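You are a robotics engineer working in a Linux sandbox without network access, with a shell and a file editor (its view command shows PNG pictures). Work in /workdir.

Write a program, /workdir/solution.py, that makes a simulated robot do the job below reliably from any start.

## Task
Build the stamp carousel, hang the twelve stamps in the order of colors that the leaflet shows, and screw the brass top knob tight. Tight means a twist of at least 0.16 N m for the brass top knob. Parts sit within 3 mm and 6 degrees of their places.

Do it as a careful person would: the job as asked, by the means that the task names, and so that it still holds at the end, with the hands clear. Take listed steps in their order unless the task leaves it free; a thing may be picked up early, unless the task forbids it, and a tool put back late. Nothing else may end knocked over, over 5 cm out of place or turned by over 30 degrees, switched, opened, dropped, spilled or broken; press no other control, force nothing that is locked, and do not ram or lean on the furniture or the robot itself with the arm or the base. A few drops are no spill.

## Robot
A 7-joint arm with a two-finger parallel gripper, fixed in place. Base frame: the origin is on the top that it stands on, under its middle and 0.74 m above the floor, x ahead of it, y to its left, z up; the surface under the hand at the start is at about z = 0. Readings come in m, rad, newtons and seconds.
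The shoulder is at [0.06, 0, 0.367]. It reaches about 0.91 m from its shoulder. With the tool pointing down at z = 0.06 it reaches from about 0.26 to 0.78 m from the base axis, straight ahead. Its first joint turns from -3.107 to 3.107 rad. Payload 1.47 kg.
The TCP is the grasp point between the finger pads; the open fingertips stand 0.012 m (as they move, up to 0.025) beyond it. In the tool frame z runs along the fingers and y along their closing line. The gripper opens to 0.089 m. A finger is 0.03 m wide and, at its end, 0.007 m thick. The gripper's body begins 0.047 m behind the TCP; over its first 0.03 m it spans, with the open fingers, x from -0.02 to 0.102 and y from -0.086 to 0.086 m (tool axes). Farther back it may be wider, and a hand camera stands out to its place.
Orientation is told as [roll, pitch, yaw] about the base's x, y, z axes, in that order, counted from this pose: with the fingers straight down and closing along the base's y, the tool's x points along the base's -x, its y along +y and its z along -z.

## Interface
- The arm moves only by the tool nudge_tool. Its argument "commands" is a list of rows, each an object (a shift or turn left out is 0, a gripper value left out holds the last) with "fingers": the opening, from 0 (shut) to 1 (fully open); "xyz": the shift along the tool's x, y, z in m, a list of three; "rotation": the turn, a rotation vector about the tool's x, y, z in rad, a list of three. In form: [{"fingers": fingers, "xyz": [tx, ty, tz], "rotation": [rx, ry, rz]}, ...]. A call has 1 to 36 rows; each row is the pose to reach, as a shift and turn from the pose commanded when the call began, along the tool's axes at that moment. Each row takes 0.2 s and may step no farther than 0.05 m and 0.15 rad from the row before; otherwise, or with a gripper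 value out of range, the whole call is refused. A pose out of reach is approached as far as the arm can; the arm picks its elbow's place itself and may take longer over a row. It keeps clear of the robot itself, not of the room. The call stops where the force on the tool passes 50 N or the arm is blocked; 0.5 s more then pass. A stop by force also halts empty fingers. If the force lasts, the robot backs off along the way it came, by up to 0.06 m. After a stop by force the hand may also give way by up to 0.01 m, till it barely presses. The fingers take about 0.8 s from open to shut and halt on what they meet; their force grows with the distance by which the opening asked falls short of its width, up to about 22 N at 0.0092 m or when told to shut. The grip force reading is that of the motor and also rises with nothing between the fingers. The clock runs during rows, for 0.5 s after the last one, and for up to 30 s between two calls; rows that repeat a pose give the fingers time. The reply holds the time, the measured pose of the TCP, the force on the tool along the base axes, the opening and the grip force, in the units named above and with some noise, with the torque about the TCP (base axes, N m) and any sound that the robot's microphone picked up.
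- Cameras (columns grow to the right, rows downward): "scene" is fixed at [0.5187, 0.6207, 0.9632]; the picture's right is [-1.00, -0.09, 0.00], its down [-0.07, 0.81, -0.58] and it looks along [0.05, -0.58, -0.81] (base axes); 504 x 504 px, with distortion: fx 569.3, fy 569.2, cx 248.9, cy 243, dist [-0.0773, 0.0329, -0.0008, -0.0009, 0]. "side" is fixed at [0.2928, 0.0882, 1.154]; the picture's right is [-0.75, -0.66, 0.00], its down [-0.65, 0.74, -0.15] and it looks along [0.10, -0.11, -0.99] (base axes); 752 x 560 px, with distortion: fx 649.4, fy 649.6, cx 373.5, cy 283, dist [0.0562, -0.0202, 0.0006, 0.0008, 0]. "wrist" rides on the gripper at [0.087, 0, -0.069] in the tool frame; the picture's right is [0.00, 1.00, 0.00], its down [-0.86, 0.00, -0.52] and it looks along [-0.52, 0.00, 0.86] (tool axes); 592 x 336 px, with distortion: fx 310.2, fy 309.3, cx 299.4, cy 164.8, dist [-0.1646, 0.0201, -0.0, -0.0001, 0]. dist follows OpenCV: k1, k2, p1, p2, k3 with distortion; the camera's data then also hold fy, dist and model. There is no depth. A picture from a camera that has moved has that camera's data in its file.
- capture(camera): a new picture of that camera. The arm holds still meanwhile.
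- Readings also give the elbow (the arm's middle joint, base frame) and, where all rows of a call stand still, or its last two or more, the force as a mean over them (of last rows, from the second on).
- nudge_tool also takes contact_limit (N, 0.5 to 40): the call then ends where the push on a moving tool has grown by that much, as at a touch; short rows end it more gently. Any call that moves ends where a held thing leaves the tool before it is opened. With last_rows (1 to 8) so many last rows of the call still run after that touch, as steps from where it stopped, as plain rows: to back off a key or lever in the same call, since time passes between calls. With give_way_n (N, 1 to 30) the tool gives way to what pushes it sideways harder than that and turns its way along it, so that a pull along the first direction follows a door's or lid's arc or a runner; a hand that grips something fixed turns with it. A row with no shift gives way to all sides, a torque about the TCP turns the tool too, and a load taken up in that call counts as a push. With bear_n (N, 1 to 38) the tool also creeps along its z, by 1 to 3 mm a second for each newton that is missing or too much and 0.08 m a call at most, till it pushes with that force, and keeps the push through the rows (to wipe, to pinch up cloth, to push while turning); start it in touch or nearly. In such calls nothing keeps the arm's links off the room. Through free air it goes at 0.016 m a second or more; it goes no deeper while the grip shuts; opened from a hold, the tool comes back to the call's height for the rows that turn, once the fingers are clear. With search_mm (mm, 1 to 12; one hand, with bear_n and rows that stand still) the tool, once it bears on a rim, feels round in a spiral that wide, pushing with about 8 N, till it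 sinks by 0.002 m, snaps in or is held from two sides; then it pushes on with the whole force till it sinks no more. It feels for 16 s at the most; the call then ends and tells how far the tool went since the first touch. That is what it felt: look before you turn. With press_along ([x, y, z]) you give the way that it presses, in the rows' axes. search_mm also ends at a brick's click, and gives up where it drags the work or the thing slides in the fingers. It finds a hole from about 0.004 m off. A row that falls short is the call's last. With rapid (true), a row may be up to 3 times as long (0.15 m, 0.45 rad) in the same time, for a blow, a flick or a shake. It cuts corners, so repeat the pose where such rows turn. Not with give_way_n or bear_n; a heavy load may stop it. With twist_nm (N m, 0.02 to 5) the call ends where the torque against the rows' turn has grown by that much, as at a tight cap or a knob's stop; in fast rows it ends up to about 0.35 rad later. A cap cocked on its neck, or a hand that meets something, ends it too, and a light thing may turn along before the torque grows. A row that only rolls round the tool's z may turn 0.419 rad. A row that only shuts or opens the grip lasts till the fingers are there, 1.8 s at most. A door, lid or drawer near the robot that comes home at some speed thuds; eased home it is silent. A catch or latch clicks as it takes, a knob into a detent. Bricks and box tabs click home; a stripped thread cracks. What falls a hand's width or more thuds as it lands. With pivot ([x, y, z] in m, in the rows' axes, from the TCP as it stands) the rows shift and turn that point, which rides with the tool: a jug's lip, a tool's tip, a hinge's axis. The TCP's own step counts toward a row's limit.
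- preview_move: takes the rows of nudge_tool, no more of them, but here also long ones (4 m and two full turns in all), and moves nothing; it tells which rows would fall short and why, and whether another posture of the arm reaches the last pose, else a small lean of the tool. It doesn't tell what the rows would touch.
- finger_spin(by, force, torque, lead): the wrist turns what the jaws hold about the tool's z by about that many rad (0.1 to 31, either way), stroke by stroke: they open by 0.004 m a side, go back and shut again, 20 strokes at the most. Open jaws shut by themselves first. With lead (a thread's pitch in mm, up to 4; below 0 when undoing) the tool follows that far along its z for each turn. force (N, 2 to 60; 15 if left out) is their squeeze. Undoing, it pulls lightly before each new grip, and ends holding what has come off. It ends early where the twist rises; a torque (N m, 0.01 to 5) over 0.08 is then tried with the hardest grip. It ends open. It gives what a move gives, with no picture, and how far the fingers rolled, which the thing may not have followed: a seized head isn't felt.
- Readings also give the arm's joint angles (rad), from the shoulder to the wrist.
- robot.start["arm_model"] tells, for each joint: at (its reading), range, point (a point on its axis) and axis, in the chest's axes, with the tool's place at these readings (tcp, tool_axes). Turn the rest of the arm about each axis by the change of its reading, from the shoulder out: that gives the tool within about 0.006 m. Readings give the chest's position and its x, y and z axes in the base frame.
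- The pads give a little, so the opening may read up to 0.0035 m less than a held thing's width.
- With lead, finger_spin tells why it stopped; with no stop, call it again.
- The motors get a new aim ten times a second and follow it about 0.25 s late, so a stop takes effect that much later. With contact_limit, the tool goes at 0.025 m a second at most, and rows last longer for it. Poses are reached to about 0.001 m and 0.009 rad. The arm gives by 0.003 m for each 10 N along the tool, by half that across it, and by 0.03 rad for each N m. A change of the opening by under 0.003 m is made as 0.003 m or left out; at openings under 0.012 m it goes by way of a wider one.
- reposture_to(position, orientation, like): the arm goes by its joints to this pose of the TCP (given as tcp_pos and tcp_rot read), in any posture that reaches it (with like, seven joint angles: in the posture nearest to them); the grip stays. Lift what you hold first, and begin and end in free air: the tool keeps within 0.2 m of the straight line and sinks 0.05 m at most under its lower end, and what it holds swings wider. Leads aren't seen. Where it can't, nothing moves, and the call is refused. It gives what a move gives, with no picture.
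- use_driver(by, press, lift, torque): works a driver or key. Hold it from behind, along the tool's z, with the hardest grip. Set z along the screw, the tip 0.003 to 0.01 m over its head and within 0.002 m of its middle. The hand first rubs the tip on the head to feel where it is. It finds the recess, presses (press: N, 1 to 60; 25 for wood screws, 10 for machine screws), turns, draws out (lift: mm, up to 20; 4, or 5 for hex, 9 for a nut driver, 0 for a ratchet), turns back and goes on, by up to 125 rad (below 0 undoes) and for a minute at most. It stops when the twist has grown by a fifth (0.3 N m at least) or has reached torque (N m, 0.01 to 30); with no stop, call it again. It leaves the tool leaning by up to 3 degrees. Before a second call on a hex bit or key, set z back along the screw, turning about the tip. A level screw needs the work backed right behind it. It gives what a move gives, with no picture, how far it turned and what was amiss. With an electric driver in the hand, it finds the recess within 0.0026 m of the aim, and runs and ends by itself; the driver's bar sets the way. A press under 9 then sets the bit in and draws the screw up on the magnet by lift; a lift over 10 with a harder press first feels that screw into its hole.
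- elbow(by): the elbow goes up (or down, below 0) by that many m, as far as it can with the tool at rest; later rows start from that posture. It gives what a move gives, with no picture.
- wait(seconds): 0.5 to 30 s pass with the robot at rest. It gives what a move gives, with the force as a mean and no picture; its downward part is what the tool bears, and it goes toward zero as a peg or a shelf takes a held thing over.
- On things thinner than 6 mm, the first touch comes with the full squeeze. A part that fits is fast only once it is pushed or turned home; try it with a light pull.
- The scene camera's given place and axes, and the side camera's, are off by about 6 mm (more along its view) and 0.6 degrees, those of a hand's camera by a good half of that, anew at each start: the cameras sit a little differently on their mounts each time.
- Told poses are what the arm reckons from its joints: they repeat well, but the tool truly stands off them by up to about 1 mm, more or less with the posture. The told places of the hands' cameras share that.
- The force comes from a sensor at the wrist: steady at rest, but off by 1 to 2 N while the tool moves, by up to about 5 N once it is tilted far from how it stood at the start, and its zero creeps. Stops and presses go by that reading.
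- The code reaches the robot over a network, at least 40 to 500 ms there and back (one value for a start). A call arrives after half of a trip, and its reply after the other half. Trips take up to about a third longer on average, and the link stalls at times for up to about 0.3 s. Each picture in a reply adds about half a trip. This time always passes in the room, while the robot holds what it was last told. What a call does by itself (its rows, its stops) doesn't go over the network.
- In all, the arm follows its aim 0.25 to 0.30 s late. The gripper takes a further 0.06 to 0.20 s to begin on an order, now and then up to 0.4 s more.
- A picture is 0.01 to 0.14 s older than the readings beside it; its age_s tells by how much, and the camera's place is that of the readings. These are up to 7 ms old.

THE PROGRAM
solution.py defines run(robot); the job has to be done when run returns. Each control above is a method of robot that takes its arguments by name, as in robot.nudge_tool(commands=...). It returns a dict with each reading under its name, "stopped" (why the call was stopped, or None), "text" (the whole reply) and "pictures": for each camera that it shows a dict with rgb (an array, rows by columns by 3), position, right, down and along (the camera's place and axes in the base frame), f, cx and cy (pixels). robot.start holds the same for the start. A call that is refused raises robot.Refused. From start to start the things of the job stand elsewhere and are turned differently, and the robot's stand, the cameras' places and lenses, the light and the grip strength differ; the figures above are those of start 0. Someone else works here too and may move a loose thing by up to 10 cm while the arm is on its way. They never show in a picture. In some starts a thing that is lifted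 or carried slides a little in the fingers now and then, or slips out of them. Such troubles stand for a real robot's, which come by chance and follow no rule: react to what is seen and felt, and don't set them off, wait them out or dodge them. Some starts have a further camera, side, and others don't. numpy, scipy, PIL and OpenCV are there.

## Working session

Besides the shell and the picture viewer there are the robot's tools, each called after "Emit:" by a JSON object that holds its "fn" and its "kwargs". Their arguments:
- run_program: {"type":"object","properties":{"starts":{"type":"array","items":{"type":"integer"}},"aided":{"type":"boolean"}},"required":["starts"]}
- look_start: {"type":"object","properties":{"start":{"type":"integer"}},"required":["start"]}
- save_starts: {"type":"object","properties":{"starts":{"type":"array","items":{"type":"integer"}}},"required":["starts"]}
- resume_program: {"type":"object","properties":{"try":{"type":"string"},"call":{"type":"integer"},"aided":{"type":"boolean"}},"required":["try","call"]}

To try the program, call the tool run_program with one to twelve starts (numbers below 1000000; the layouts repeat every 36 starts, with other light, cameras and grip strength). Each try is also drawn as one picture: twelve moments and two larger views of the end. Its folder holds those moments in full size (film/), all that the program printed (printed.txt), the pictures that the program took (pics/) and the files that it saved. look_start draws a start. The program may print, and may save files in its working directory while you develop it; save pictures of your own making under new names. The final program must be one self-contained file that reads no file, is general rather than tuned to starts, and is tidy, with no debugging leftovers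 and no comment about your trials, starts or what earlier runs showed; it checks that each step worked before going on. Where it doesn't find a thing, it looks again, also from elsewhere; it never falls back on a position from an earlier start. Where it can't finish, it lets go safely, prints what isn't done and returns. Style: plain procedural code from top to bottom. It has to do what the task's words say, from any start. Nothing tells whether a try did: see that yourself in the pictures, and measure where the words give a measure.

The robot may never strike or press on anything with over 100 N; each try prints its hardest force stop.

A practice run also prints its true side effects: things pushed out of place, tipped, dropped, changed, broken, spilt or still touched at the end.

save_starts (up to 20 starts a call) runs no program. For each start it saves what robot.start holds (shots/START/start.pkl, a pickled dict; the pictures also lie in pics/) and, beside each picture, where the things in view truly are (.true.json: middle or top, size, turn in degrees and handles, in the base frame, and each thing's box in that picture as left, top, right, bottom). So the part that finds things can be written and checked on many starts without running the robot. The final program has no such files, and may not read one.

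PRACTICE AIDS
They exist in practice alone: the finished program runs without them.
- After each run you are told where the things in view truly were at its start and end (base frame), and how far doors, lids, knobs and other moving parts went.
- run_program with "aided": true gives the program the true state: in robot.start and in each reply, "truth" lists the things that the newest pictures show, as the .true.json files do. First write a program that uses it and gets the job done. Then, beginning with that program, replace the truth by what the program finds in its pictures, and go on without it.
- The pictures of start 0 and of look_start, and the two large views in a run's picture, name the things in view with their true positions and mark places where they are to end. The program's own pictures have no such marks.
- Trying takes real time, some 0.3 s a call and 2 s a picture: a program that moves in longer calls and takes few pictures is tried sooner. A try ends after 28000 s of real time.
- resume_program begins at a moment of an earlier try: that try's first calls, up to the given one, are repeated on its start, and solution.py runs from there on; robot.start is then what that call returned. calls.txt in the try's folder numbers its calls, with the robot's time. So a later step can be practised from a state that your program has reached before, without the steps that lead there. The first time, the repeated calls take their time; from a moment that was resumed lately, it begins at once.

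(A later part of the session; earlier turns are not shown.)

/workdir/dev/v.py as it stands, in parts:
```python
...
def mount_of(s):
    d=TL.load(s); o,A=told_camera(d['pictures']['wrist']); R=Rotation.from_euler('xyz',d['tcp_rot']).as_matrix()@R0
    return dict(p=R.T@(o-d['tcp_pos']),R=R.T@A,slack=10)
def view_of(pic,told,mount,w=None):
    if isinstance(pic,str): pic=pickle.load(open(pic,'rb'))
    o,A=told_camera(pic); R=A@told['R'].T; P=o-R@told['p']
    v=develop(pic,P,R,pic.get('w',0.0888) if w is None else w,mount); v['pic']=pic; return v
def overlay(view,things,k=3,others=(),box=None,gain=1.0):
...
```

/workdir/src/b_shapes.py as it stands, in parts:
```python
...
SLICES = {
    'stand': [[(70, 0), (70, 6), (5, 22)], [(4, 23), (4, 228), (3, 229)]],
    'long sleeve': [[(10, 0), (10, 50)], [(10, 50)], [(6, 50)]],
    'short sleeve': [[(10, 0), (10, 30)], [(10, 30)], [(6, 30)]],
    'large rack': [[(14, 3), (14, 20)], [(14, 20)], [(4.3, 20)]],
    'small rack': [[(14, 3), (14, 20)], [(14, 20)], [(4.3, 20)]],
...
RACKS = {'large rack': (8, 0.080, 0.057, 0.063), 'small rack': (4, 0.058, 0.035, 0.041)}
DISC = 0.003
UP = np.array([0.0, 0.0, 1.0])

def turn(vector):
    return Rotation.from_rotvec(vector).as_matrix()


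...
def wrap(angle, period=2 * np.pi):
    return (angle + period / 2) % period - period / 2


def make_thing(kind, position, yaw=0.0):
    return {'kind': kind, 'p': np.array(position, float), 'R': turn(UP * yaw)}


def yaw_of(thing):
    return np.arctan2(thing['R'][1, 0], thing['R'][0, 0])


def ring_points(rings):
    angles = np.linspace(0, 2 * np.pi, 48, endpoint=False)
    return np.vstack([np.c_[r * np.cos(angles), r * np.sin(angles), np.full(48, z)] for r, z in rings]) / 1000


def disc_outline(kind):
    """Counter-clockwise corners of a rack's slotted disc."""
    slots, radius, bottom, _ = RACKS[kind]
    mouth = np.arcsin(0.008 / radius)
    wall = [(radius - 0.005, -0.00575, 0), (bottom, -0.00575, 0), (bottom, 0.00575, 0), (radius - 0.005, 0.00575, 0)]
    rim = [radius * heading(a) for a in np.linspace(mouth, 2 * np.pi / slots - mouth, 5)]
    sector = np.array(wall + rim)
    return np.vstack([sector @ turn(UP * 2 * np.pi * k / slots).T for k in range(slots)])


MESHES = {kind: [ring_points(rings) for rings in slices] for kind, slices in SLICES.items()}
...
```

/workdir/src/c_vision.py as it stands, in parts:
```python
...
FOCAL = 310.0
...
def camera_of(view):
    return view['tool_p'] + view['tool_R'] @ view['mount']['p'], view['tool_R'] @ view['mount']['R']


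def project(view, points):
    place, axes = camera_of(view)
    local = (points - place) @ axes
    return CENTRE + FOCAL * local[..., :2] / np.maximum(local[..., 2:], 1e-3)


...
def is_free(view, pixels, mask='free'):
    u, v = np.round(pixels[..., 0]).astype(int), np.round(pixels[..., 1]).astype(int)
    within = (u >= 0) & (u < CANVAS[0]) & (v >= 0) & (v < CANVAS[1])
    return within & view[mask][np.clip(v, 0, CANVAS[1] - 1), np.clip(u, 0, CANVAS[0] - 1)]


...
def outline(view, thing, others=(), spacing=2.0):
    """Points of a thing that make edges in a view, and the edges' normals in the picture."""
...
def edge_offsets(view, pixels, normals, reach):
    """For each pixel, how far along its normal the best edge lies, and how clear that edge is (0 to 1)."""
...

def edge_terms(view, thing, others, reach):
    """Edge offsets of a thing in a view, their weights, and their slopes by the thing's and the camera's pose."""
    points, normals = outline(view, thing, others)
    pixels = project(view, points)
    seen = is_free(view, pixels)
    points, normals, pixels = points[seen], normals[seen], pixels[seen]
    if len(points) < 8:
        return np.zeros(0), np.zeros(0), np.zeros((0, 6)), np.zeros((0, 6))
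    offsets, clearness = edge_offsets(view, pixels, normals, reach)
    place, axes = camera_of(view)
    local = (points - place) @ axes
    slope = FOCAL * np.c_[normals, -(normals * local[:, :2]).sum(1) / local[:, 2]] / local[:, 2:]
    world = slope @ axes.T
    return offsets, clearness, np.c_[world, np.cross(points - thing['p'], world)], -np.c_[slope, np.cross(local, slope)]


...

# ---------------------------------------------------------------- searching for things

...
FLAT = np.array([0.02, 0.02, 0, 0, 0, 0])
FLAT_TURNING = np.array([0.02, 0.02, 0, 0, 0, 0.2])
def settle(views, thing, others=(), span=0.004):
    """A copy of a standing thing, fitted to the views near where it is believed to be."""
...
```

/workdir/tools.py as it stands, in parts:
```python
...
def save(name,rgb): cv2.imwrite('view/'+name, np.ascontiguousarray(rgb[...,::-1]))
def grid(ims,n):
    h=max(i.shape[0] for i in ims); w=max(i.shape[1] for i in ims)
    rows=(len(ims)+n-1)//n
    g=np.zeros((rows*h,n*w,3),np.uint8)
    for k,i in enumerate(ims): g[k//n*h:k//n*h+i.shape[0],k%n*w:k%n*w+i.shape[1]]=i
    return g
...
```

View /workdir/view/a.png

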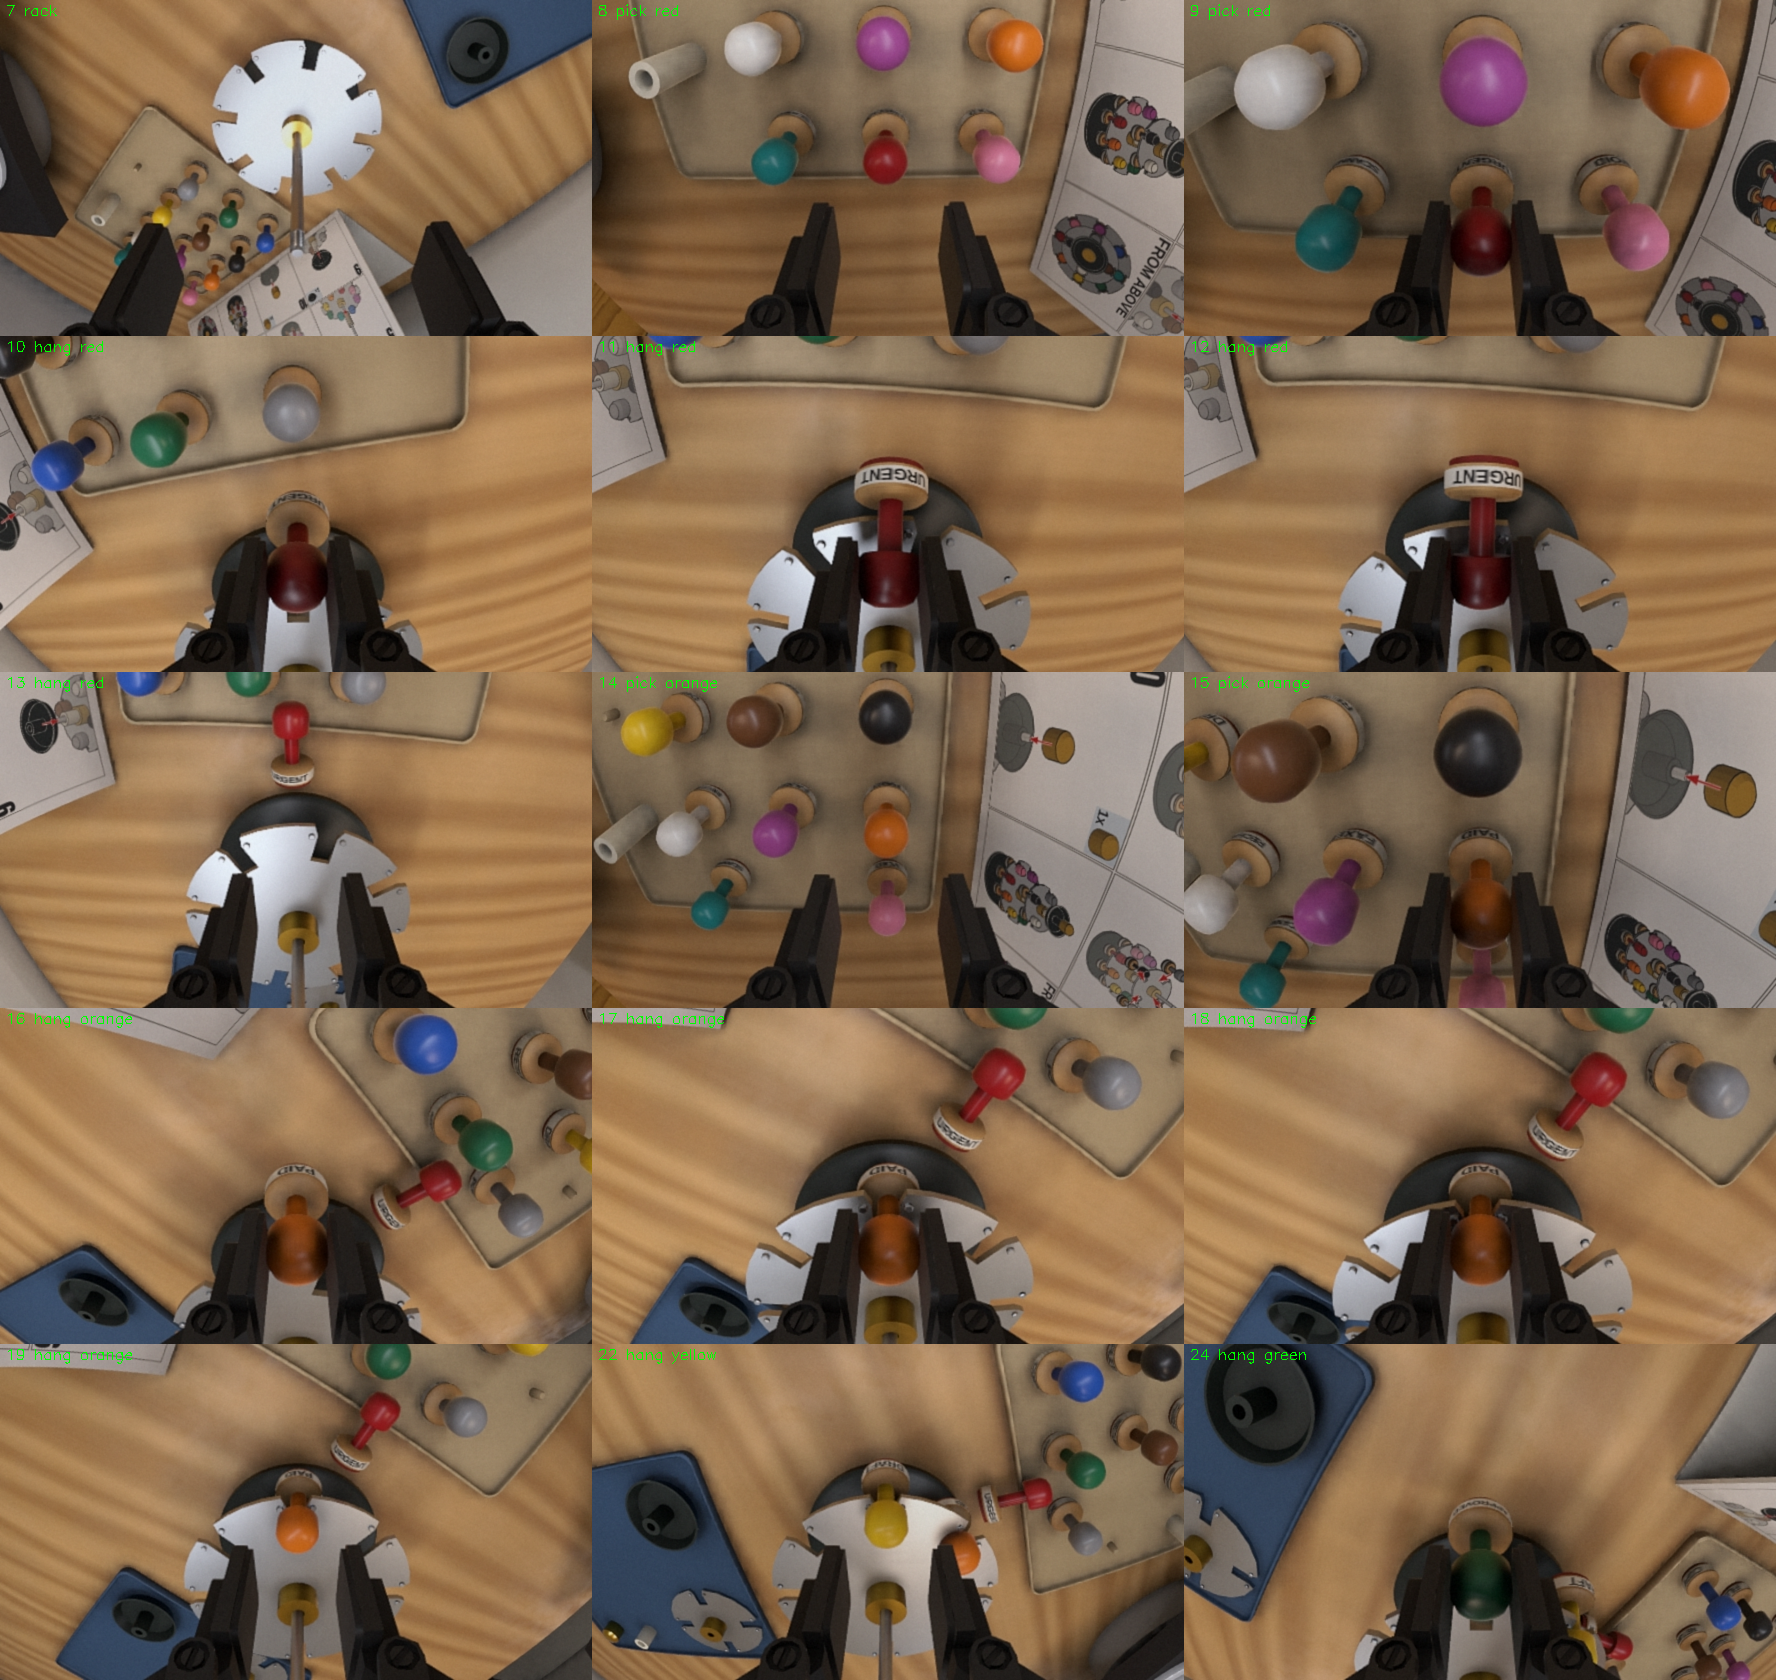

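```bash
cd /workdir && sed -n 100,175p runs/007_start0/printed.txt | grep nudge | sed 's/F \[.*q /q /' | cut -c1-150 | head -40
python - <<'EOF'
s=open('src/c_vision.py').read()
i=s.index('def edge_terms'); j=s.index('# ---------------------------------------------------------------- searching')
s=s[:i]+'''def edge_pairs(view, thing, others, reach):
    """Pairs a thing's outline with the edges near it: points in the thing's own frame, and where they are seen."""
    points, normals = outline(view, thing, others)
    pixels = project(view, points)
    seen = is_free(view, pixels)
    points, normals, pixels = points[seen], normals[seen], pixels[seen]
    offsets, clearness = edge_offsets(view, pixels, normals, reach) if len(points) else (np.zeros(0), np.zeros(0))
    return {'view': view, 'own': (points - thing['p']) @ thing['R'], 'normals': normals, 'clearness': clearness,
            'offsets': offsets, 'seen': pixels + offsets[:, None] * normals}


def adjust(things, pairs, leeway, moved, tolerance):
    """One least-squares step on the things' poses and the camera's mount, in units of their leeway."""
    normal, right = np.eye(len(leeway)), -moved
    for k, thing in enumerate(things):
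        columns = np.r_[6 * k:6 * k + 6, len(leeway) - 6:len(leeway)]
        for pair in pairs[k]:
            mount, normals = pair['view']['mount'], pair['normals']
            arms = pair['own'] @ thing['R'].T
            offsets = ((pair['seen'] - project(pair['view'], thing['p'] + arms)) * normals).sum(1)
            place, axes = camera_of(pair['view'])
            local = (thing['p'] + arms - place) @ axes
            slope = FOCAL * np.c_[normals, -(normals * local[:, :2]).sum(1) / local[:, 2]] / local[:, 2:]
            world = slope @ axes.T
            slopes = np.c_[world, np.cross(arms, world), -slope, -np.cross(local, slope)] * leeway[columns]
            weighted = slopes.T * pair['clearness'] / (1 + (offsets / tolerance) ** 2)
            normal[np.ix_(columns, columns)] += weighted @ slopes
            right[columns] += weighted @ offsets
    step = np.linalg.solve(normal, right)
    changes = (step * leeway).reshape(-1, 6)
    for thing, change in zip(things, changes):
        thing['p'] = thing['p'] + change[:3]
        thing['R'] = turn(change[3:]) @ thing['R']
    if changes[-1].any():
        mount['p'] = mount['p'] + mount['R'] @ changes[-1, :3]
        mount['R'] = mount['R'] @ turn(changes[-1, 3:])
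    return moved + step


def fit(views, things, freedom, others=(), mount_freedom=np.zeros(6), reaches=(4, 3, 2, 2, 1.5, 1.5)):
    """Moves things, and the camera on its mount if asked, till their outlines lie on the edges in the views.

    freedom gives the leeway of a thing along and about x, y and z. Each thing gets a 'match': the share
    of its outline that lies on edges."""
    leeway = np.r_[np.tile(freedom, len(things)), mount_freedom]
    moved = np.zeros(len(leeway))
    for reach in reaches:
        pairs = [[edge_pairs(view, thing, others, reach) for view in views] for thing in things]
        for _ in range(2):
            moved = adjust(things, pairs, leeway, moved, 0.4 * reach)
    for thing, found in zip(things, pairs):
        hits = np.concatenate([pair['clearness'] * (np.abs(pair['offsets']) < 1.1) for pair in found])
        thing['match'] = hits.sum() / max(len(hits), 25)


'''+s[j:]
s+='''
MOUNT_LEEWAY = np.array([0.003, 0.003, 0.005, 0.006, 0.006, 0.006])


def calibrate(views, things):
    """Finds where the hand camera truly sits, as that place from which all views agree on the things."""
    pairs = []
    for thing in things:
        others = [other for other in things if other is not thing]
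        copies = [settle([view], thing, others, 0.012) for view in views]
        pairs.append([edge_pairs(view, copy, others, 1.5) for view, copy in zip(views, copies) if copy['match'] > 0.5])
    leeway = np.r_[np.tile(FLAT, len(things)), MOUNT_LEEWAY]
    moved = np.zeros(len(leeway))
    for tolerance in (8, 6, 4, 2, 1, 1):
        moved = adjust(things, pairs, leeway, moved, tolerance)
    fit(views, things, FLAT, things, MOUNT_LEEWAY, (2, 1.5, 1.5))

'''
open('src/c_vision.py','w').write(s)
EOF
cat > dev/t2.py <<'EOF'
exec(open('/workdir/dev/v.py').read())
import time
told=mount_of(0)
T={'red':(.220,-.268),'orange':(.308,-.269),'yellow':(.266,-.137),'green':(.354,-.138),'teal':(.177,-.223),'blue':(.397,-.182),'purple':(.265,-.224),'pink':(.264,-.312),'black':(.352,-.226),'white':(.221,-.180),'brown':(.309,-.181),'grey':(.3105,-.0935)}
for ids in ((1,2,3,4,5,6),(1,2,3,4),(2,4,5,6),(5,6,4),(1,3,5,6,7,8)):
    mount=dict(told,slack=8)
    V=[view_of('runs/007_start0/v%03d.pkl'%i,told,mount) for i in ids]
    st={k:make_thing('stamp',[*v,.004]) for k,v in T.items()}; things=list(st.values())
    t0=time.time(); calibrate(V,things)
    print(ids,mount['p']-told['p'],Rotation.from_matrix(told['R'].T@mount['R']).as_rotvec(),time.time()-t0)
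    print(np.round(np.array([(t['p'][:2]-T[k])*1e3 for k,t in st.items()]).T,1),np.round([t['match'] for t in things],2))
    if len(ids)==6 and ids[1]==2: TL.save('a.png',TL.grid([overlay(v,things,2,things,(170,50,600,330)) for v in V],2))
EOF
python dev/t2.py
```

```text
   [80] nudge1 t218 [0.5257, -0.0439, 0.1133] [-0.005, -0.007, 2.698] q [0.13, 0.39, -0.22, 2.25, 0.18, 0.53, 0.22]
   [81] nudge6 t220 [0.502, -0.0321, 0.1146] [0.002, 0.003, 2.702] q [0.17, 0.32, -0.23, 2.35, 0.15, 0.48, 0.26]
   [82] nudge6 t222 [0.5011, -0.0316, 0.1022] [0.002, 0.004, 2.71] q [0.16, 0.35, -0.21, 2.35, 0.16, 0.45, 0.24] stopped in row 6: the force on the to
   [83] nudge1 t223 [0.5018, -0.0315, 0.1023] [0.002, 0.004, 2.71] q [0.16, 0.36, -0.21, 2.35, 0.16, 0.45, 0.24] mean force: [-0.13, -0.08, 0.0]
   [84] nudge4 t224 [0.5121, -0.0378, 0.1644] [-0.005, -0.002, 2.702] q [0.17, 0.22, -0.25, 2.3, 0.1, 0.63, 0.28]
   [86] nudge5 t226 [0.5128, -0.038, 0.2797] [-0.005, -0.002, 2.702] q [0.18, 0.0, -0.26, 2.18, 0.01, 0.96, 0.35]
   [87] nudge11 t229 [0.1772, -0.222, 0.2794] [0.0, -0.002, -2.37] q [-0.3, -0.99, -0.7, 2.77, -0.59, 1.28, -1.31]
   [88] nudge7 t231 [0.1781, -0.2237, 0.1294] [-0.004, -0.005, -2.372] q [-0.16, -0.48, -1.17, 2.95, -0.89, 0.58, -1.25]
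   [90] nudge5 t233 [0.1786, -0.2237, 0.069] [0.003, 0.005, -2.368] q [1.07, -0.18, -2.42, 2.92, -0.95, 0.14, -1.19]
   [91] nudge1 t234 [0.1784, -0.2229, 0.0692] [0.003, 0.005, -2.368] q [1.07, -0.18, -2.42, 2.92, -0.95, 0.14, -1.19] mean force: [0.14, -0.13, 0.24]
   [92] nudge9 t237 [0.1785, -0.2223, 0.3093] [0.002, 0.005, -2.37] q [-0.23, -1.03, -0.68, 2.7, -0.57, 1.39, -1.28]
   [93] nudge13 t241 [0.5431, 0.0331, 0.3126] [0.002, -0.004, -2.791] q [0.4, 0.07, -0.34, 2.01, 0.02, 1.07, -0.3]
   [94] nudge8 t243 [0.5437, 0.0333, 0.1145] [0.004, 0.002, -2.798] q [0.38, 0.43, -0.3, 2.18, 0.23, 0.55, -0.44]
   [96] nudge4 t245 [0.5352, -0.0014, 0.1136] [-0.005, -0.002, -3.116] q [0.37, 0.42, -0.36, 2.22, 0.29, 0.55, -0.24]
   [97] nudge6 t247 [0.5094, -0.0018, 0.1156] [-0.005, 0.007, -3.114] q [0.39, 0.35, -0.37, 2.32, 0.27, 0.5, -0.23]
   [98] nudge6 t248 [0.5076, -0.0013, 0.1136] [0.003, -0.003, -3.113] q [0.39, 0.35, -0.38, 2.32, 0.26, 0.5, -0.22] stopped in row 3: the force on the
   [99] nudge1 t250 [0.5076, -0.0011, 0.1134] [0.003, -0.002, -3.113] q [0.4, 0.35, -0.38, 2.32, 0.26, 0.5, -0.22] mean force: [-0.01, -0.02, 0.17]
   [100] nudge2 t251 [0.5202, -0.0019, 0.1649] [-0.003, 0.0, -3.115] q [0.42, 0.25, -0.42, 2.27, 0.18, 0.65, -0.16]
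   [102] nudge5 t253 [0.5201, -0.0023, 0.2797] [-0.003, 0.0, -3.115] q [0.44, 0.02, -0.44, 2.16, 0.02, 0.96, -0.04]
   [103] nudge7 t255 [0.401, -0.1799, 0.2793] [0.002, 0.003, -2.374] q [0.27, -0.3, -0.72, 2.42, -0.24, 0.96, -1.06]
   [104] nudge7 t257 [0.4022, -0.1812, 0.1284] [0.0, 0.002, -2.374] q [0.28, 0.19, -0.73, 2.55, 0.28, 0.47, -1.46]
   [106] nudge4 t258 [0.3984, -0.182, 0.0686] [0.0, 0.002, -2.374] q [0.09, 0.39, -0.48, 2.52, 0.6, 0.32, -1.7]
   [107] nudge1 t260 [0.3985, -0.1819, 0.0687] [0.0, 0.002, -2.374] q [0.09, 0.39, -0.48, 2.52, 0.6, 0.32, -1.7] mean force: [0.02, -0.01, 0.2]
   [108] nudge9 t262 [0.3982, -0.1801, 0.3099] [0.0, -0.003, -2.374] q [0.3, -0.36, -0.73, 2.36, -0.28, 1.08, -1.02]
   [109] nudge8 t264 [0.5156, 0.0761, 0.3133] [-0.002, -0.002, -2.326] q [0.58, -0.01, -0.42, 2.09, -0.0, 1.06, -0.65]
   [110] nudge8 t267 [0.5164, 0.0738, 0.1138] [0.002, 0.002, -2.328] q [0.54, 0.39, -0.37, 2.27, 0.28, 0.52, -0.85]
   [112] nudge2 t268 [0.4903, 0.0776, 0.114] [0.004, 0.003, -2.113] q [0.53, 0.32, -0.33, 2.37, 0.22, 0.47, -1.01]
   [113] nudge6 t270 [0.4754, 0.0538, 0.1143] [-0.002, 0.0, -2.115] q [0.5, 0.28, -0.35, 2.43, 0.22, 0.46, -1.05]
   [114] nudge6 t272 [0.4758, 0.0537, 0.1041] [-0.002, 0.0, -2.115] q [0.48, 0.31, -0.33, 2.43, 0.24, 0.43, -1.07] stopped in row 6: the force on the 
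   [115] nudge1 t273 [0.4757, 0.0537, 0.104] [-0.002, 0.0, -2.115] q [0.48, 0.31, -0.33, 2.43, 0.24, 0.43, -1.07] mean force: [-0.07, -0.13, 0.11]
   [116] nudge4 t274 [0.4811, 0.0647, 0.1645] [-0.002, 0.0, -2.113] q [0.54, 0.15, -0.38, 2.4, 0.1, 0.61, -0.95]
   [118] nudge5 t276 [0.4808, 0.065, 0.2788] [0.003, -0.007, -2.115] q [0.54, -0.09, -0.38, 2.28, -0.05, 0.95, -0.83]
   [119] nudge10 t279 [0.2684, -0.2244, 0.2784] [-0.004, 0.004, -2.367] q [-0.04, -0.68, -0.72, 2.64, -0.48, 1.1, -1.18]
   [120] nudge6 t280 [0.2672, -0.2248, 0.1286] [-0.005, 0.0, -2.365] q [0.24, -0.17, -1.16, 2.82, -0.38, 0.43, -1.33]
   [122] nudge4 t282 [0.2678, -0.2241, 0.0691] [0.003, 0.0, -2.37] q [0.04, 0.28, -0.67, 2.76, 0.85, 0.23, -2.22]
   [123] nudge1 t283 [0.2677, -0.2241, 0.0692] [0.003, 0.0, -2.37] q [0.04, 0.28, -0.67, 2.76, 0.85, 0.23, -2.22] mean force: [-0.09, -0.18, 0.1]
   [124] nudge9 t286 [0.2666, -0.2245, 0.3096] [0.0, 0.003, -2.37] q [1.48, 0.76, -2.43, 2.58, 0.5, 1.23, -2.05]
   [125] nudge11 t290 [0.4154, 0.1007, 0.3135] [0.0, -0.002, -1.33] q [2.1, 0.82, -2.06, 2.35, 0.72, 1.33, -2.15]
   [126] nudge8 t293 [0.4151, 0.103, 0.1141] [0.0, 0.0, -1.33] q [1.71, 0.72, -1.32, 2.52, 1.12, 0.78, -2.32]
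   [128] nudge4 t294 [0.395, 0.0789, 0.1139] [0.0, 0.0, -1.059] q [1.74, 0.63, -1.36, 2.61, 1.09, 0.71, -2.62]
(1, 2, 3, 4, 5, 6) [-0.0001  0.0004 -0.0023] [0.0025 0.0056 0.0063] 1.6971914768218994
[[-0.9  0.7 -0.6  1.  -2.1  2.4 -0.6 -0.3  2.  -0.5  0.8  0.2]
 [-3.1 -3.1 -0.2 -0.2 -3.  -1.5 -2.8 -4.2 -1.8 -1.2 -1.5  0.7]] [0.79 0.79 0.78 0.84 0.76 0.8  0.76 0.72 0.82 0.73 0.8  0.71]
(1, 2, 3, 4) [ 0.0001  0.0009 -0.0027] [0.0026 0.0038 0.012 ] 1.1058053970336914
[[-1.3  0.1 -0.2  1.5 -2.5  2.7 -0.8 -1.1  1.8 -0.5  0.9  0.9]
 [-2.8 -3.4  0.1 -0.6 -2.4 -2.  -2.7 -4.1 -2.2 -0.9 -1.7  0.6]] [0.84 0.79 0.8  0.88 0.77 0.85 0.78 0.73 0.83 0.75 0.8  0.7 ]
(2, 4, 5, 6) [-0.0002 -0.0001 -0.0018] [0.0023 0.0068 0.0045] 1.1221859455108643
[[-0.5  0.9 -0.6  0.9 -1.8  2.3 -0.4  0.1  2.1 -0.3  0.8  0. ]
 [-3.1 -2.9 -0.2  0.  -3.2 -1.3 -2.7 -4.2 -1.5 -1.4 -1.3  0.8]] [0.78 0.78 0.76 0.83 0.76 0.79 0.77 0.71 0.81 0.71 0.81 0.72]
(5, 6, 4) [-0.0002 -0.0002 -0.0015] [0.0019 0.0069 0.0045] 0.8748288154602051
[[-0.4  1.  -0.8  0.9 -1.7  2.2 -0.4  0.   2.1 -0.4  0.7  0.2]
 [-3.1 -3.  -0.3  0.  -3.2 -1.2 -2.8 -4.2 -1.5 -1.5 -1.4  0.6]] [0.74 0.73 0.77 0.81 0.77 0.79 0.76 0.71 0.77 0.68 0.82 0.72]
(1, 3, 5, 6, 7, 8) [-0.0027  0.0003  0.0024] [0.0033 0.0057 0.0078] 1.6478271484375
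[[-0.7  0.2 -0.6 -0.4 -1.   0.1 -0.8 -0.6  0.4 -0.2 -0.2 -0.4]
 [-1.9 -2.2 -1.2 -1.4 -2.2 -1.9 -2.2 -2.6 -1.3 -1.4 -1.8 -1.1]] [0.76 0.73 0.79 0.85 0.76 0.76 0.8  0.7  0.77 0.7  0.82 0.73]
```

View /workdir/view/a.png

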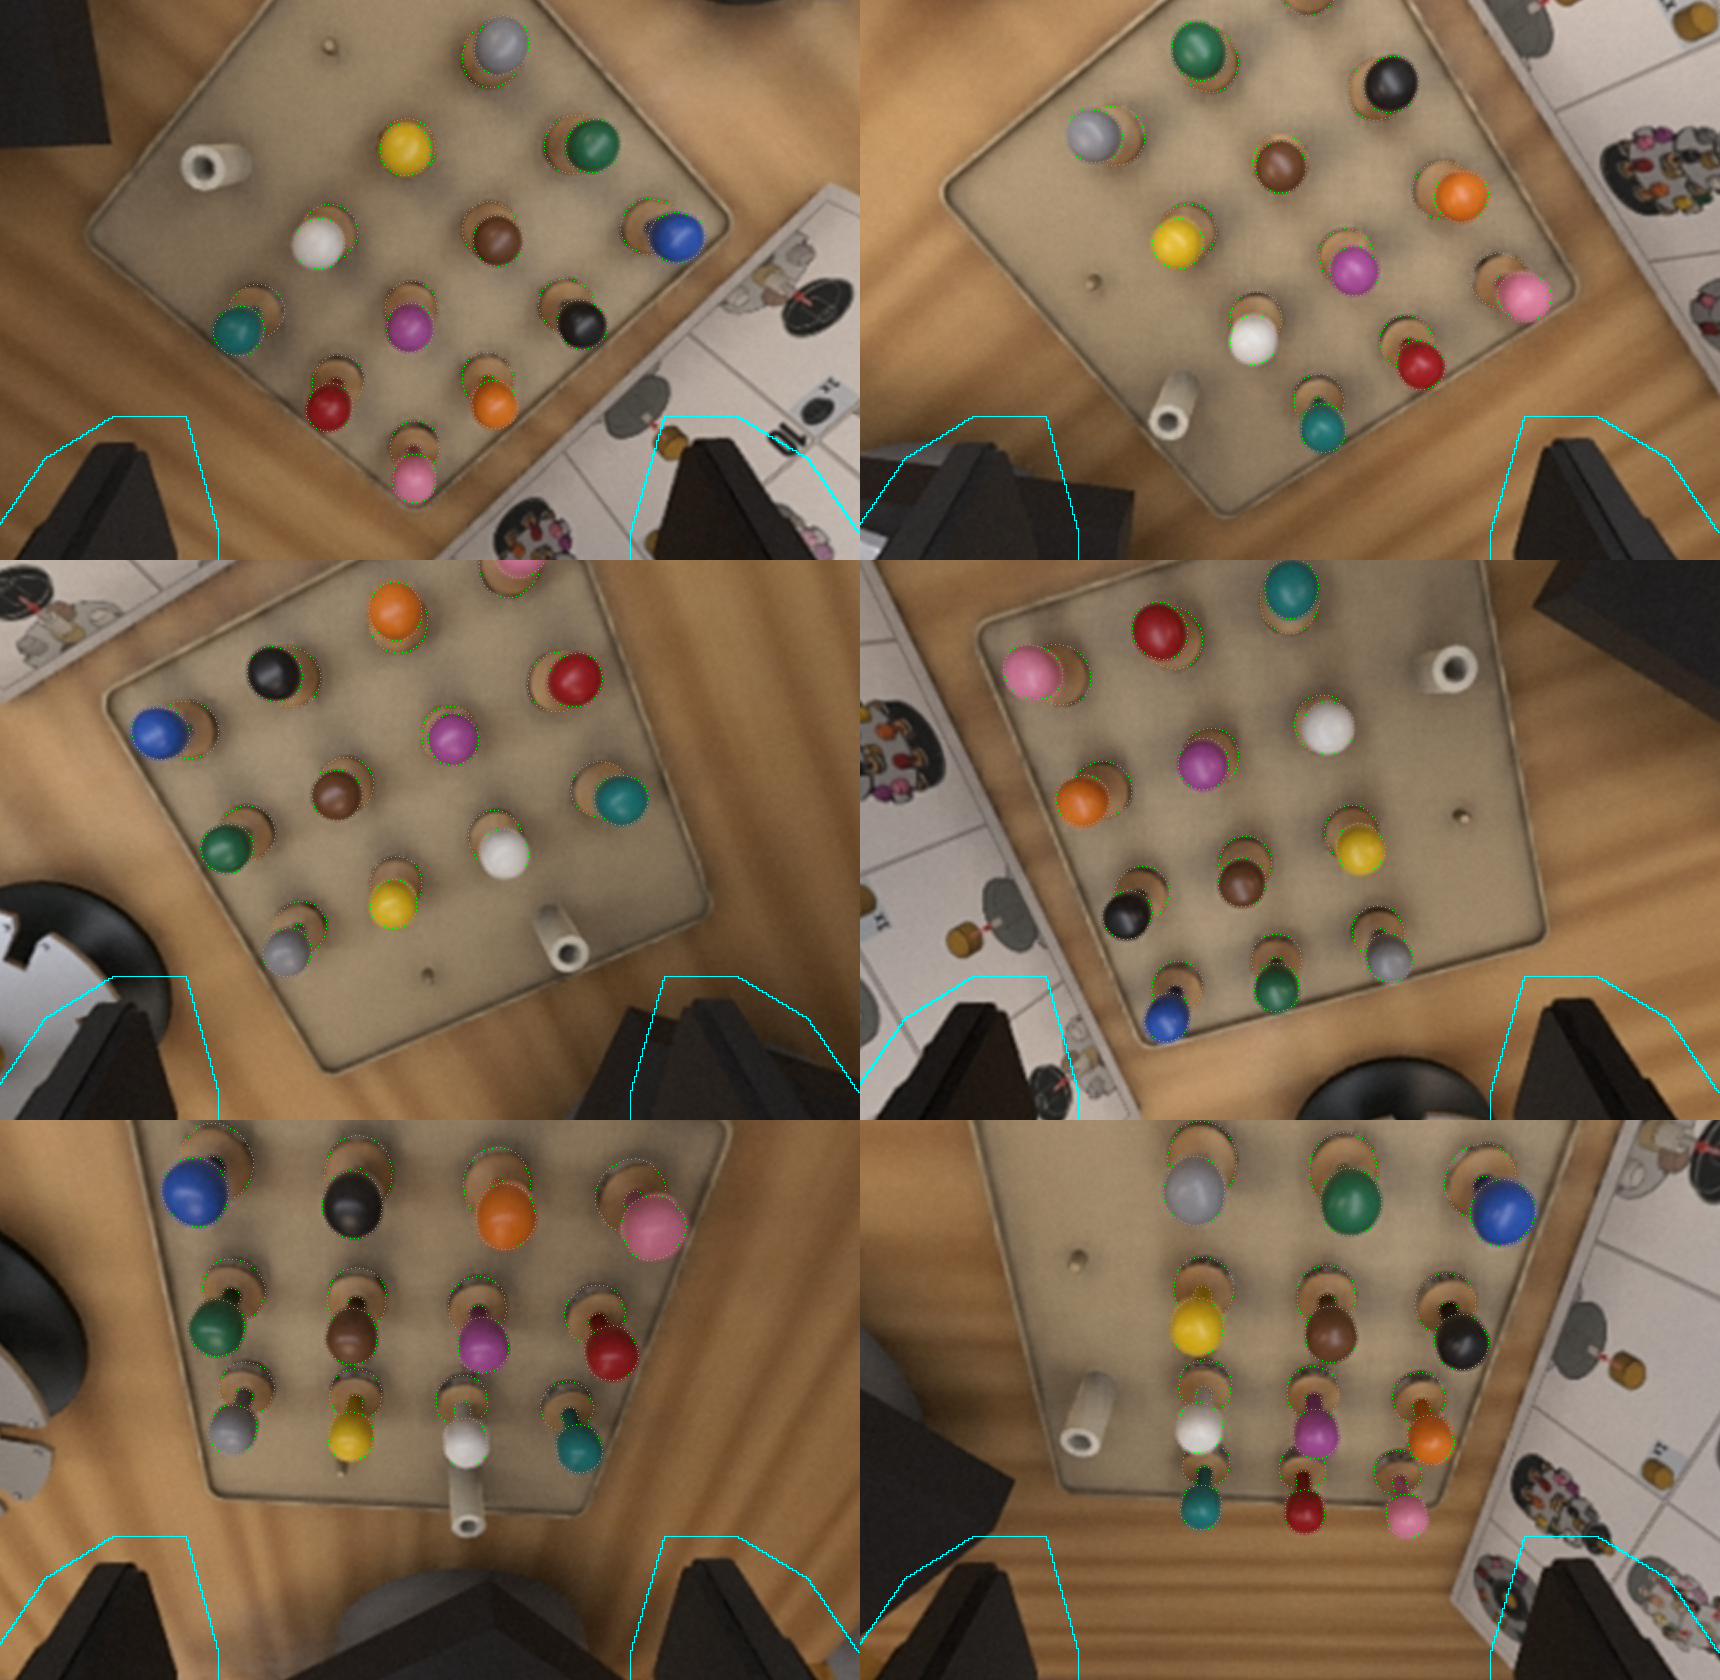

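```bash
cd /workdir && cat > dev/shape.py <<'EOF'
exec(open('/workdir/dev/v.py').read())
def shapefit(groups,mount,iters=6,rackpar=None,fixz=True):
    # groups: list of (views,things)
    global MESHES
    things=[t for v,T in groups for t in T]
    for it in range(iters):
        keys={}
        rows=[]
        n0=6*len(things)+6
        k=0
        for views,T in groups:
          for t in T:
            for v in views:
                pr=edge_pairs(v,t,T,3 if it<2 else 1.8)
                if len(pr['own'])<10 or (pr['clearness']*(abs(pr['offsets'])<1.5)).mean()<.25: continue
                own=pr['own']; arms=own@t['R'].T; place,axes=camera_of(v); local=(t['p']+arms-place)@axes; nr=pr['normals']
                slope=FOCAL*np.c_[nr,-(nr*local[:,:2]).sum(1)/local[:,2]]/local[:,2:]; world=slope@axes.T; wo=world@t['R']
                r=np.hypot(own[:,0],own[:,1]); wr=(wo[:,:2]*own[:,:2]).sum(1)/r; wz=wo[:,2]
                rz=np.c_[r,own[:,2]]*1e3
                segs=[(a,b) for s in SLICES[t['kind']] for a,b in (zip(s,s[1:]) if len(s)>1 else [(s[0],s[0])])]
                A=np.array([s[0] for s in segs],float);B=np.array([s[1] for s in segs],float);Dv=B-A
                tt=np.clip(((rz[:,None]-A)*Dv).sum(2)/((Dv**2).sum(1)+1e-9),0,1); dd=np.linalg.norm(rz[:,None]-A-tt[...,None]*Dv,axis=2); bi=dd.argmin(1)
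                for i in range(len(own)):
                    ent=[]
                    if t['kind'] in RACKS and r[i]>.02:
                        n,R_,bot,_=RACKS[t['kind']]; a=np.arctan2(own[i,1],own[i,0]); a2=wrap(a,2*np.pi/n); x,y=r[i]*np.cos(a2),r[i]*np.sin(a2); wl=wo[i]@turn(UP*(a-a2))
                        if abs(x-bot)<1e-5: ent.append(((t['kind'],'bottom'),wl[0]))
                        elif abs(abs(y)-HALF_SLOT)<1e-5: ent.append((('rack','wall'),wl[1]*np.sign(y)))
                        elif abs(y)<MOUTH: ent.append((('rack','flare'),wl[1]*np.sign(y)))
                        else: ent.append(((t['kind'],'R'),wr[i]))
                        ent.append((('rack','z'),wz[i]))
                    else:
                        a,b=segs[bi[i]]; s=tt[i,bi[i]]; kk=t['kind'].split()[-1] if 'rack' in t['kind'] else t['kind']
                        for ring,w in ((a,1-s),(b,s)):
                            ent+= [((kk,ring,'r'),wr[i]*w),((kk,ring,'z'),wz[i]*w)]
                    idx=list(range(6*k,6*k+6))+list(range(n0-6,n0))+[n0+keys.setdefault(e[0],len(keys)) for e in ent]
                    fr=t.get('free',FLAT_TURNING if t['kind'] in RACKS else FLAT)
                    val=np.r_[np.r_[world[i],np.cross(arms[i],world[i])]*fr,np.r_[-slope[i],-np.cross(local[i],slope[i])]*MOUNT_LEEWAY,[e[1]*(1e-4 if (len(e[0])==3 and e[0][1][1]==0 and e[0][2]=='z') else 4e-4) for e in ent]]
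                    rows.append((idx,val,pr['offsets'][i],pr['clearness'][i]/(1+(pr['offsets'][i]/.8)**2)))
            k+=1
        N=n0+len(keys); H=np.eye(N); g=np.zeros(N)
        for idx,val,o,w in rows:
            np.add.at(H,np.ix_(idx,idx),w*np.outer(val,val)); np.add.at(g,idx,w*val*o)
        x=np.linalg.solve(H,g)
        for k,t in enumerate(things):
            c=x[6*k:6*k+6]*t.get('free',FLAT_TURNING if t['kind'] in RACKS else FLAT); t['p']=t['p']+c[:3]; t['R']=turn(c[3:])@t['R']
        c=x[n0-6:n0]*MOUNT_LEEWAY; mount['p']=mount['p']+mount['R']@c[:3]; mount['R']=mount['R']@turn(c[3:])
        d={key:x[n0+i]*(.1 if (len(key)==3 and key[1][1]==0 and key[2]=='z') else .4) for key,i in keys.items()}
        for kind in SLICES:
            kk='rack' if 'rack' in kind else kind
            SLICES[kind]=[[(round(r+d.get((kk,(r,z),'r'),0),2),0 if z==0 else round(z+d.get((kk,(r,z),'z'),0),2)) for r,z in s] for s in SLICES[kind]]
        MESHES.update({kind: [ring_points(rings) for rings in slices] for kind, slices in SLICES.items()})
        print(it,np.sum([r[3] for r in rows])/len(rows),mount['p'],{k:round(v,2) for k,v in d.items() if len(k)==2})
    for k,v in SLICES.items(): print(k,[[(float(a),float(b)) for a,b in s] for s in v])
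EOF
python - <<'EOF'
s=open('/workdir/src/b_shapes.py').read()
s=s.replace("""    mouth = np.arcsin(0.008 / radius)
    wall = [(radius - 0.005, -0.00575, 0), (bottom, -0.00575, 0), (bottom, 0.00575, 0), (radius - 0.005, 0.00575, 0)]
""","""    mouth = np.arcsin(MOUTH / radius)
    wall = [(x, y, 0) for x, y in ((radius - 0.005, -HALF_SLOT), (bottom, -HALF_SLOT), (bottom, HALF_SLOT), (radius - 0.005, HALF_SLOT))]
""").replace("DISC = 0.003\n","DISC, HALF_SLOT, MOUTH = 0.003, 0.00575, 0.0085\n")
s=s.replace("[[(70, 0), (70, 6), (5, 22)], [(4, 23), (4, 228), (3, 229)]]","[[(70, 0), (70, 6), (5, 22)], [(4, 23), (4, 228), (3, 229)]]")
open('/workdir/src/b_shapes.py','w').write(s)
EOF
cat > dev/t3.py <<'EOF'
exec(open('/workdir/dev/shape.py').read())
told=mount_of(0); mount=dict(told,slack=6); mount['p']=told['p']+[-.0027,.0003,.003]; mount['R']=told['R']@turn([.003,.0057,.0075])
L=lambda *n:[view_of('runs/'+x+'.pkl',told,mount) for x in n]
T={'red':(.220,-.268),'orange':(.308,-.269),'yellow':(.266,-.137),'green':(.354,-.138),'teal':(.177,-.223),'blue':(.397,-.182),'purple':(.265,-.224),'pink':(.264,-.312),'black':(.352,-.226),'white':(.221,-.180),'brown':(.309,-.181),'grey':(.3105,-.0935)}
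A=L('003_start0/tray','003_start0/tray_high','003_start0/p9','004_start0/grey','006_start0/s_above','006_start0/s_open','006_start0/r_done',*['007_start0/v%03d'%i for i in (1,2,3,4,5,6,7,8)])
st=[make_thing('stamp',[*v,.004]) for v in T.values()]+[make_thing('long sleeve',[.172,-.142,.004]),make_thing('long sleeve',[.229,-.086,.004])]
st=[settle(A,t,st,.006) for t in st]
B=L(*['003_start0/'+n for n in 'dish short knob large small mat stand'.split()],*['004_start0/'+n for n in 'dish knob short'.split()],'006_start0/r_above')
bl=[make_thing('large rack',[.756,.172,.004],np.radians(-149)),make_thing('small rack',[.571,.204,.004],np.radians(-149)),make_thing('knob',[.727,.323,.004]),make_thing('short sleeve',[.665,.292,.004]),make_thing('dish',[.638,.063,.004])]
bl=[settle(B,t,bl,.012) for t in bl]
C=L('003_start0/stand','003_start0/rod','003_start0/tray_high','006_start0/s_rod','006_start0/s_down')
sd=[settle(C,make_thing('stand',[.441,-.002,0]))]
shapefit([(A,st),(B,bl),(C,sd)],mount,8)
print(mount['p']-told['p'],Rotation.from_matrix(told['R'].T@mount['R']).as_rotvec())
print(np.round(np.array([(t['p'][:2]-v)*1e3 for t,v in zip(st,T.values())]).T,1))
for t in st[12:]+bl+sd: print(t['kind'],t['p'],np.degrees(yaw_of(t)))
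pickle.dump((told,mount,st+bl+sd),open('dev/cal0.pkl','wb'))
ims=[overlay(A[3],st[11:12],4,st,'auto',1.3),overlay(B[7],bl[4:],4,bl,'auto',2.5),overlay(B[0],bl[4:],4,bl,'auto',2.5),overlay(B[8],bl[2:3],6,bl,'auto',2),overlay(A[5],st,3,st,(400,150,640,380),1.5),overlay(B[2],bl[3:4],5,bl,'auto',1.3),overlay(C[1],sd,2,(),'auto',1.5),overlay(C[3],sd,4,(),(330,30,430,200),1.3),overlay(B[4],bl[1:2],3,bl,'auto',1.)]
TL.save('a.png',TL.grid(ims,3))
EOF
python dev/t3.py
```

```text
0 0.488401663598766 [ 0.0846 -0.0004 -0.0659] {('rack', 'wall'): np.float64(-0.1), ('rack', 'z'): np.float64(0.17), ('rack', 'flare'): np.float64(0.16), ('large rack', 'R'): np.float64(0.38), ('large rack', 'bottom'): np.float64(-0.2), ('small rack', 'R'): np.float64(0.31), ('small rack', 'bottom'): np.float64(-0.19)}
1 0.528807737969816 [ 0.0846 -0.0003 -0.0655] {('rack', 'wall'): np.float64(-0.1), ('rack', 'z'): np.float64(0.15), ('rack', 'flare'): np.float64(0.17), ('large rack', 'R'): np.float64(0.38), ('large rack', 'bottom'): np.float64(-0.13), ('small rack', 'R'): np.float64(0.3), ('small rack', 'bottom'): np.float64(-0.23)}
2 0.5526246324227753 [ 0.0846 -0.0002 -0.0654] {('rack', 'wall'): np.float64(-0.1), ('rack', 'z'): np.float64(0.1), ('rack', 'flare'): np.float64(0.14), ('large rack', 'R'): np.float64(0.33), ('large rack', 'bottom'): np.float64(-0.06), ('small rack', 'R'): np.float64(0.29), ('small rack', 'bottom'): np.float64(-0.21)}
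3 0.5694641532350114 [ 0.0847 -0.0002 -0.0653] {('rack', 'wall'): np.float64(-0.1), ('rack', 'z'): np.float64(0.11), ('rack', 'flare'): np.float64(0.14), ('large rack', 'R'): np.float64(0.29), ('large rack', 'bottom'): np.float64(-0.03), ('small rack', 'R'): np.float64(0.29), ('small rack', 'bottom'): np.float64(-0.22)}
4 0.5807676906718686 [ 0.0847 -0.0001 -0.0652] {('rack', 'wall'): np.float64(-0.1), ('rack', 'z'): np.float64(0.12), ('rack', 'flare'): np.float64(0.14), ('large rack', 'R'): np.float64(0.24), ('large rack', 'bottom'): np.float64(-0.02), ('small rack', 'R'): np.float64(0.28), ('small rack', 'bottom'): np.float64(-0.23)}
5 0.5829838024496705 [ 0.0847 -0.0001 -0.0651] {('rack', 'wall'): np.float64(-0.09), ('rack', 'z'): np.float64(0.13), ('rack', 'flare'): np.float64(0.14), ('large rack', 'R'): np.float64(0.2), ('large rack', 'bottom'): np.float64(-0.0), ('small rack', 'R'): np.float64(0.28), ('small rack', 'bottom'): np.float64(-0.24)}
6 0.584773045850303 [ 0.0847 -0.0001 -0.0651] {('rack', 'wall'): np.float64(-0.09), ('rack', 'z'): np.float64(0.14), ('rack', 'flare'): np.float64(0.15), ('large rack', 'R'): np.float64(0.18), ('large rack', 'bottom'): np.float64(-0.01), ('small rack', 'R'): np.float64(0.27), ('small rack', 'bottom'): np.float64(-0.25)}
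7 0.5877507432113845 [ 0.0847 -0.0001 -0.065 ] {('rack', 'wall'): np.float64(-0.08), ('rack', 'z'): np.float64(0.17), ('rack', 'flare'): np.float64(0.15), ('large rack', 'R'): np.float64(0.16), ('large rack', 'bottom'): np.float64(-0.01), ('small rack', 'R'): np.float64(0.26), ('small rack', 'bottom'): np.float64(-0.27)}
stand [[(69.69, 0.0), (70.1, 6.96), (5.0, 22.0)], [(3.53, 22.31), (3.99, 226.45), (2.87, 228.78)]]
long sleeve [[(9.94, 0.0), (10.05, 49.32)], [(10.05, 49.32)], [(5.61, 49.31)]]
short sleeve [[(9.95, 0.0), (10.09, 25.52)], [(10.09, 25.52)], [(5.79, 25.58)]]
large rack [[(13.66, 3.65), (13.85, 19.68)], [(13.85, 19.68)], [(3.95, 19.88)]]
small rack [[(13.66, 3.65), (13.85, 19.68)], [(13.85, 19.68)], [(3.95, 19.88)]]
dish [[(32.45, 0.0), (37.09, 12.74)], [(37.09, 12.74)], [(8.47, 3.82), (9.06, 28.31)], [(9.06, 28.31)], [(3.35, 27.13)]]
knob [[(13.42, 0.0), (14.1, 17.99), (8.78, 21.45), (0.81, 23.3)], [(14.1, 17.99)]]
stamp [[(14.05, 0.0), (15.37, 3.59), (15.13, 11.78)], [(4.65, 13.46), (4.8, 35.0)], [(10.64, 35.41), (11.63, 40.63), (11.71, 47.7), (9.7, 52.75), (7.63, 54.53)]]
[-0.0025  0.0009  0.0045] [0.0008 0.0039 0.0095]
[[-0.  -0.  -0.  -0.2 -0.3 -0.1 -0.3 -0.6  0.4  0.5  0.2 -0.1]
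 [-1.6 -2.  -1.4 -1.7 -2.  -2.4 -2.3 -2.2 -1.7 -1.6 -2.  -1.3]]
long sleeve [ 0.1718 -0.1437  0.004 ] 0.0
long sleeve [ 0.2292 -0.0876  0.004 ] 0.0
large rack [0.7577 0.171  0.004 ] -149.26677708023158
small rack [0.5719 0.2031 0.004 ] -149.33031029558458
knob [0.7266 0.3216 0.004 ] 0.0
short sleeve [0.6656 0.2858 0.004 ] 0.0
dish [0.6383 0.0604 0.004 ] 0.0
stand [ 0.442  -0.0038  0.    ] 0.0
```

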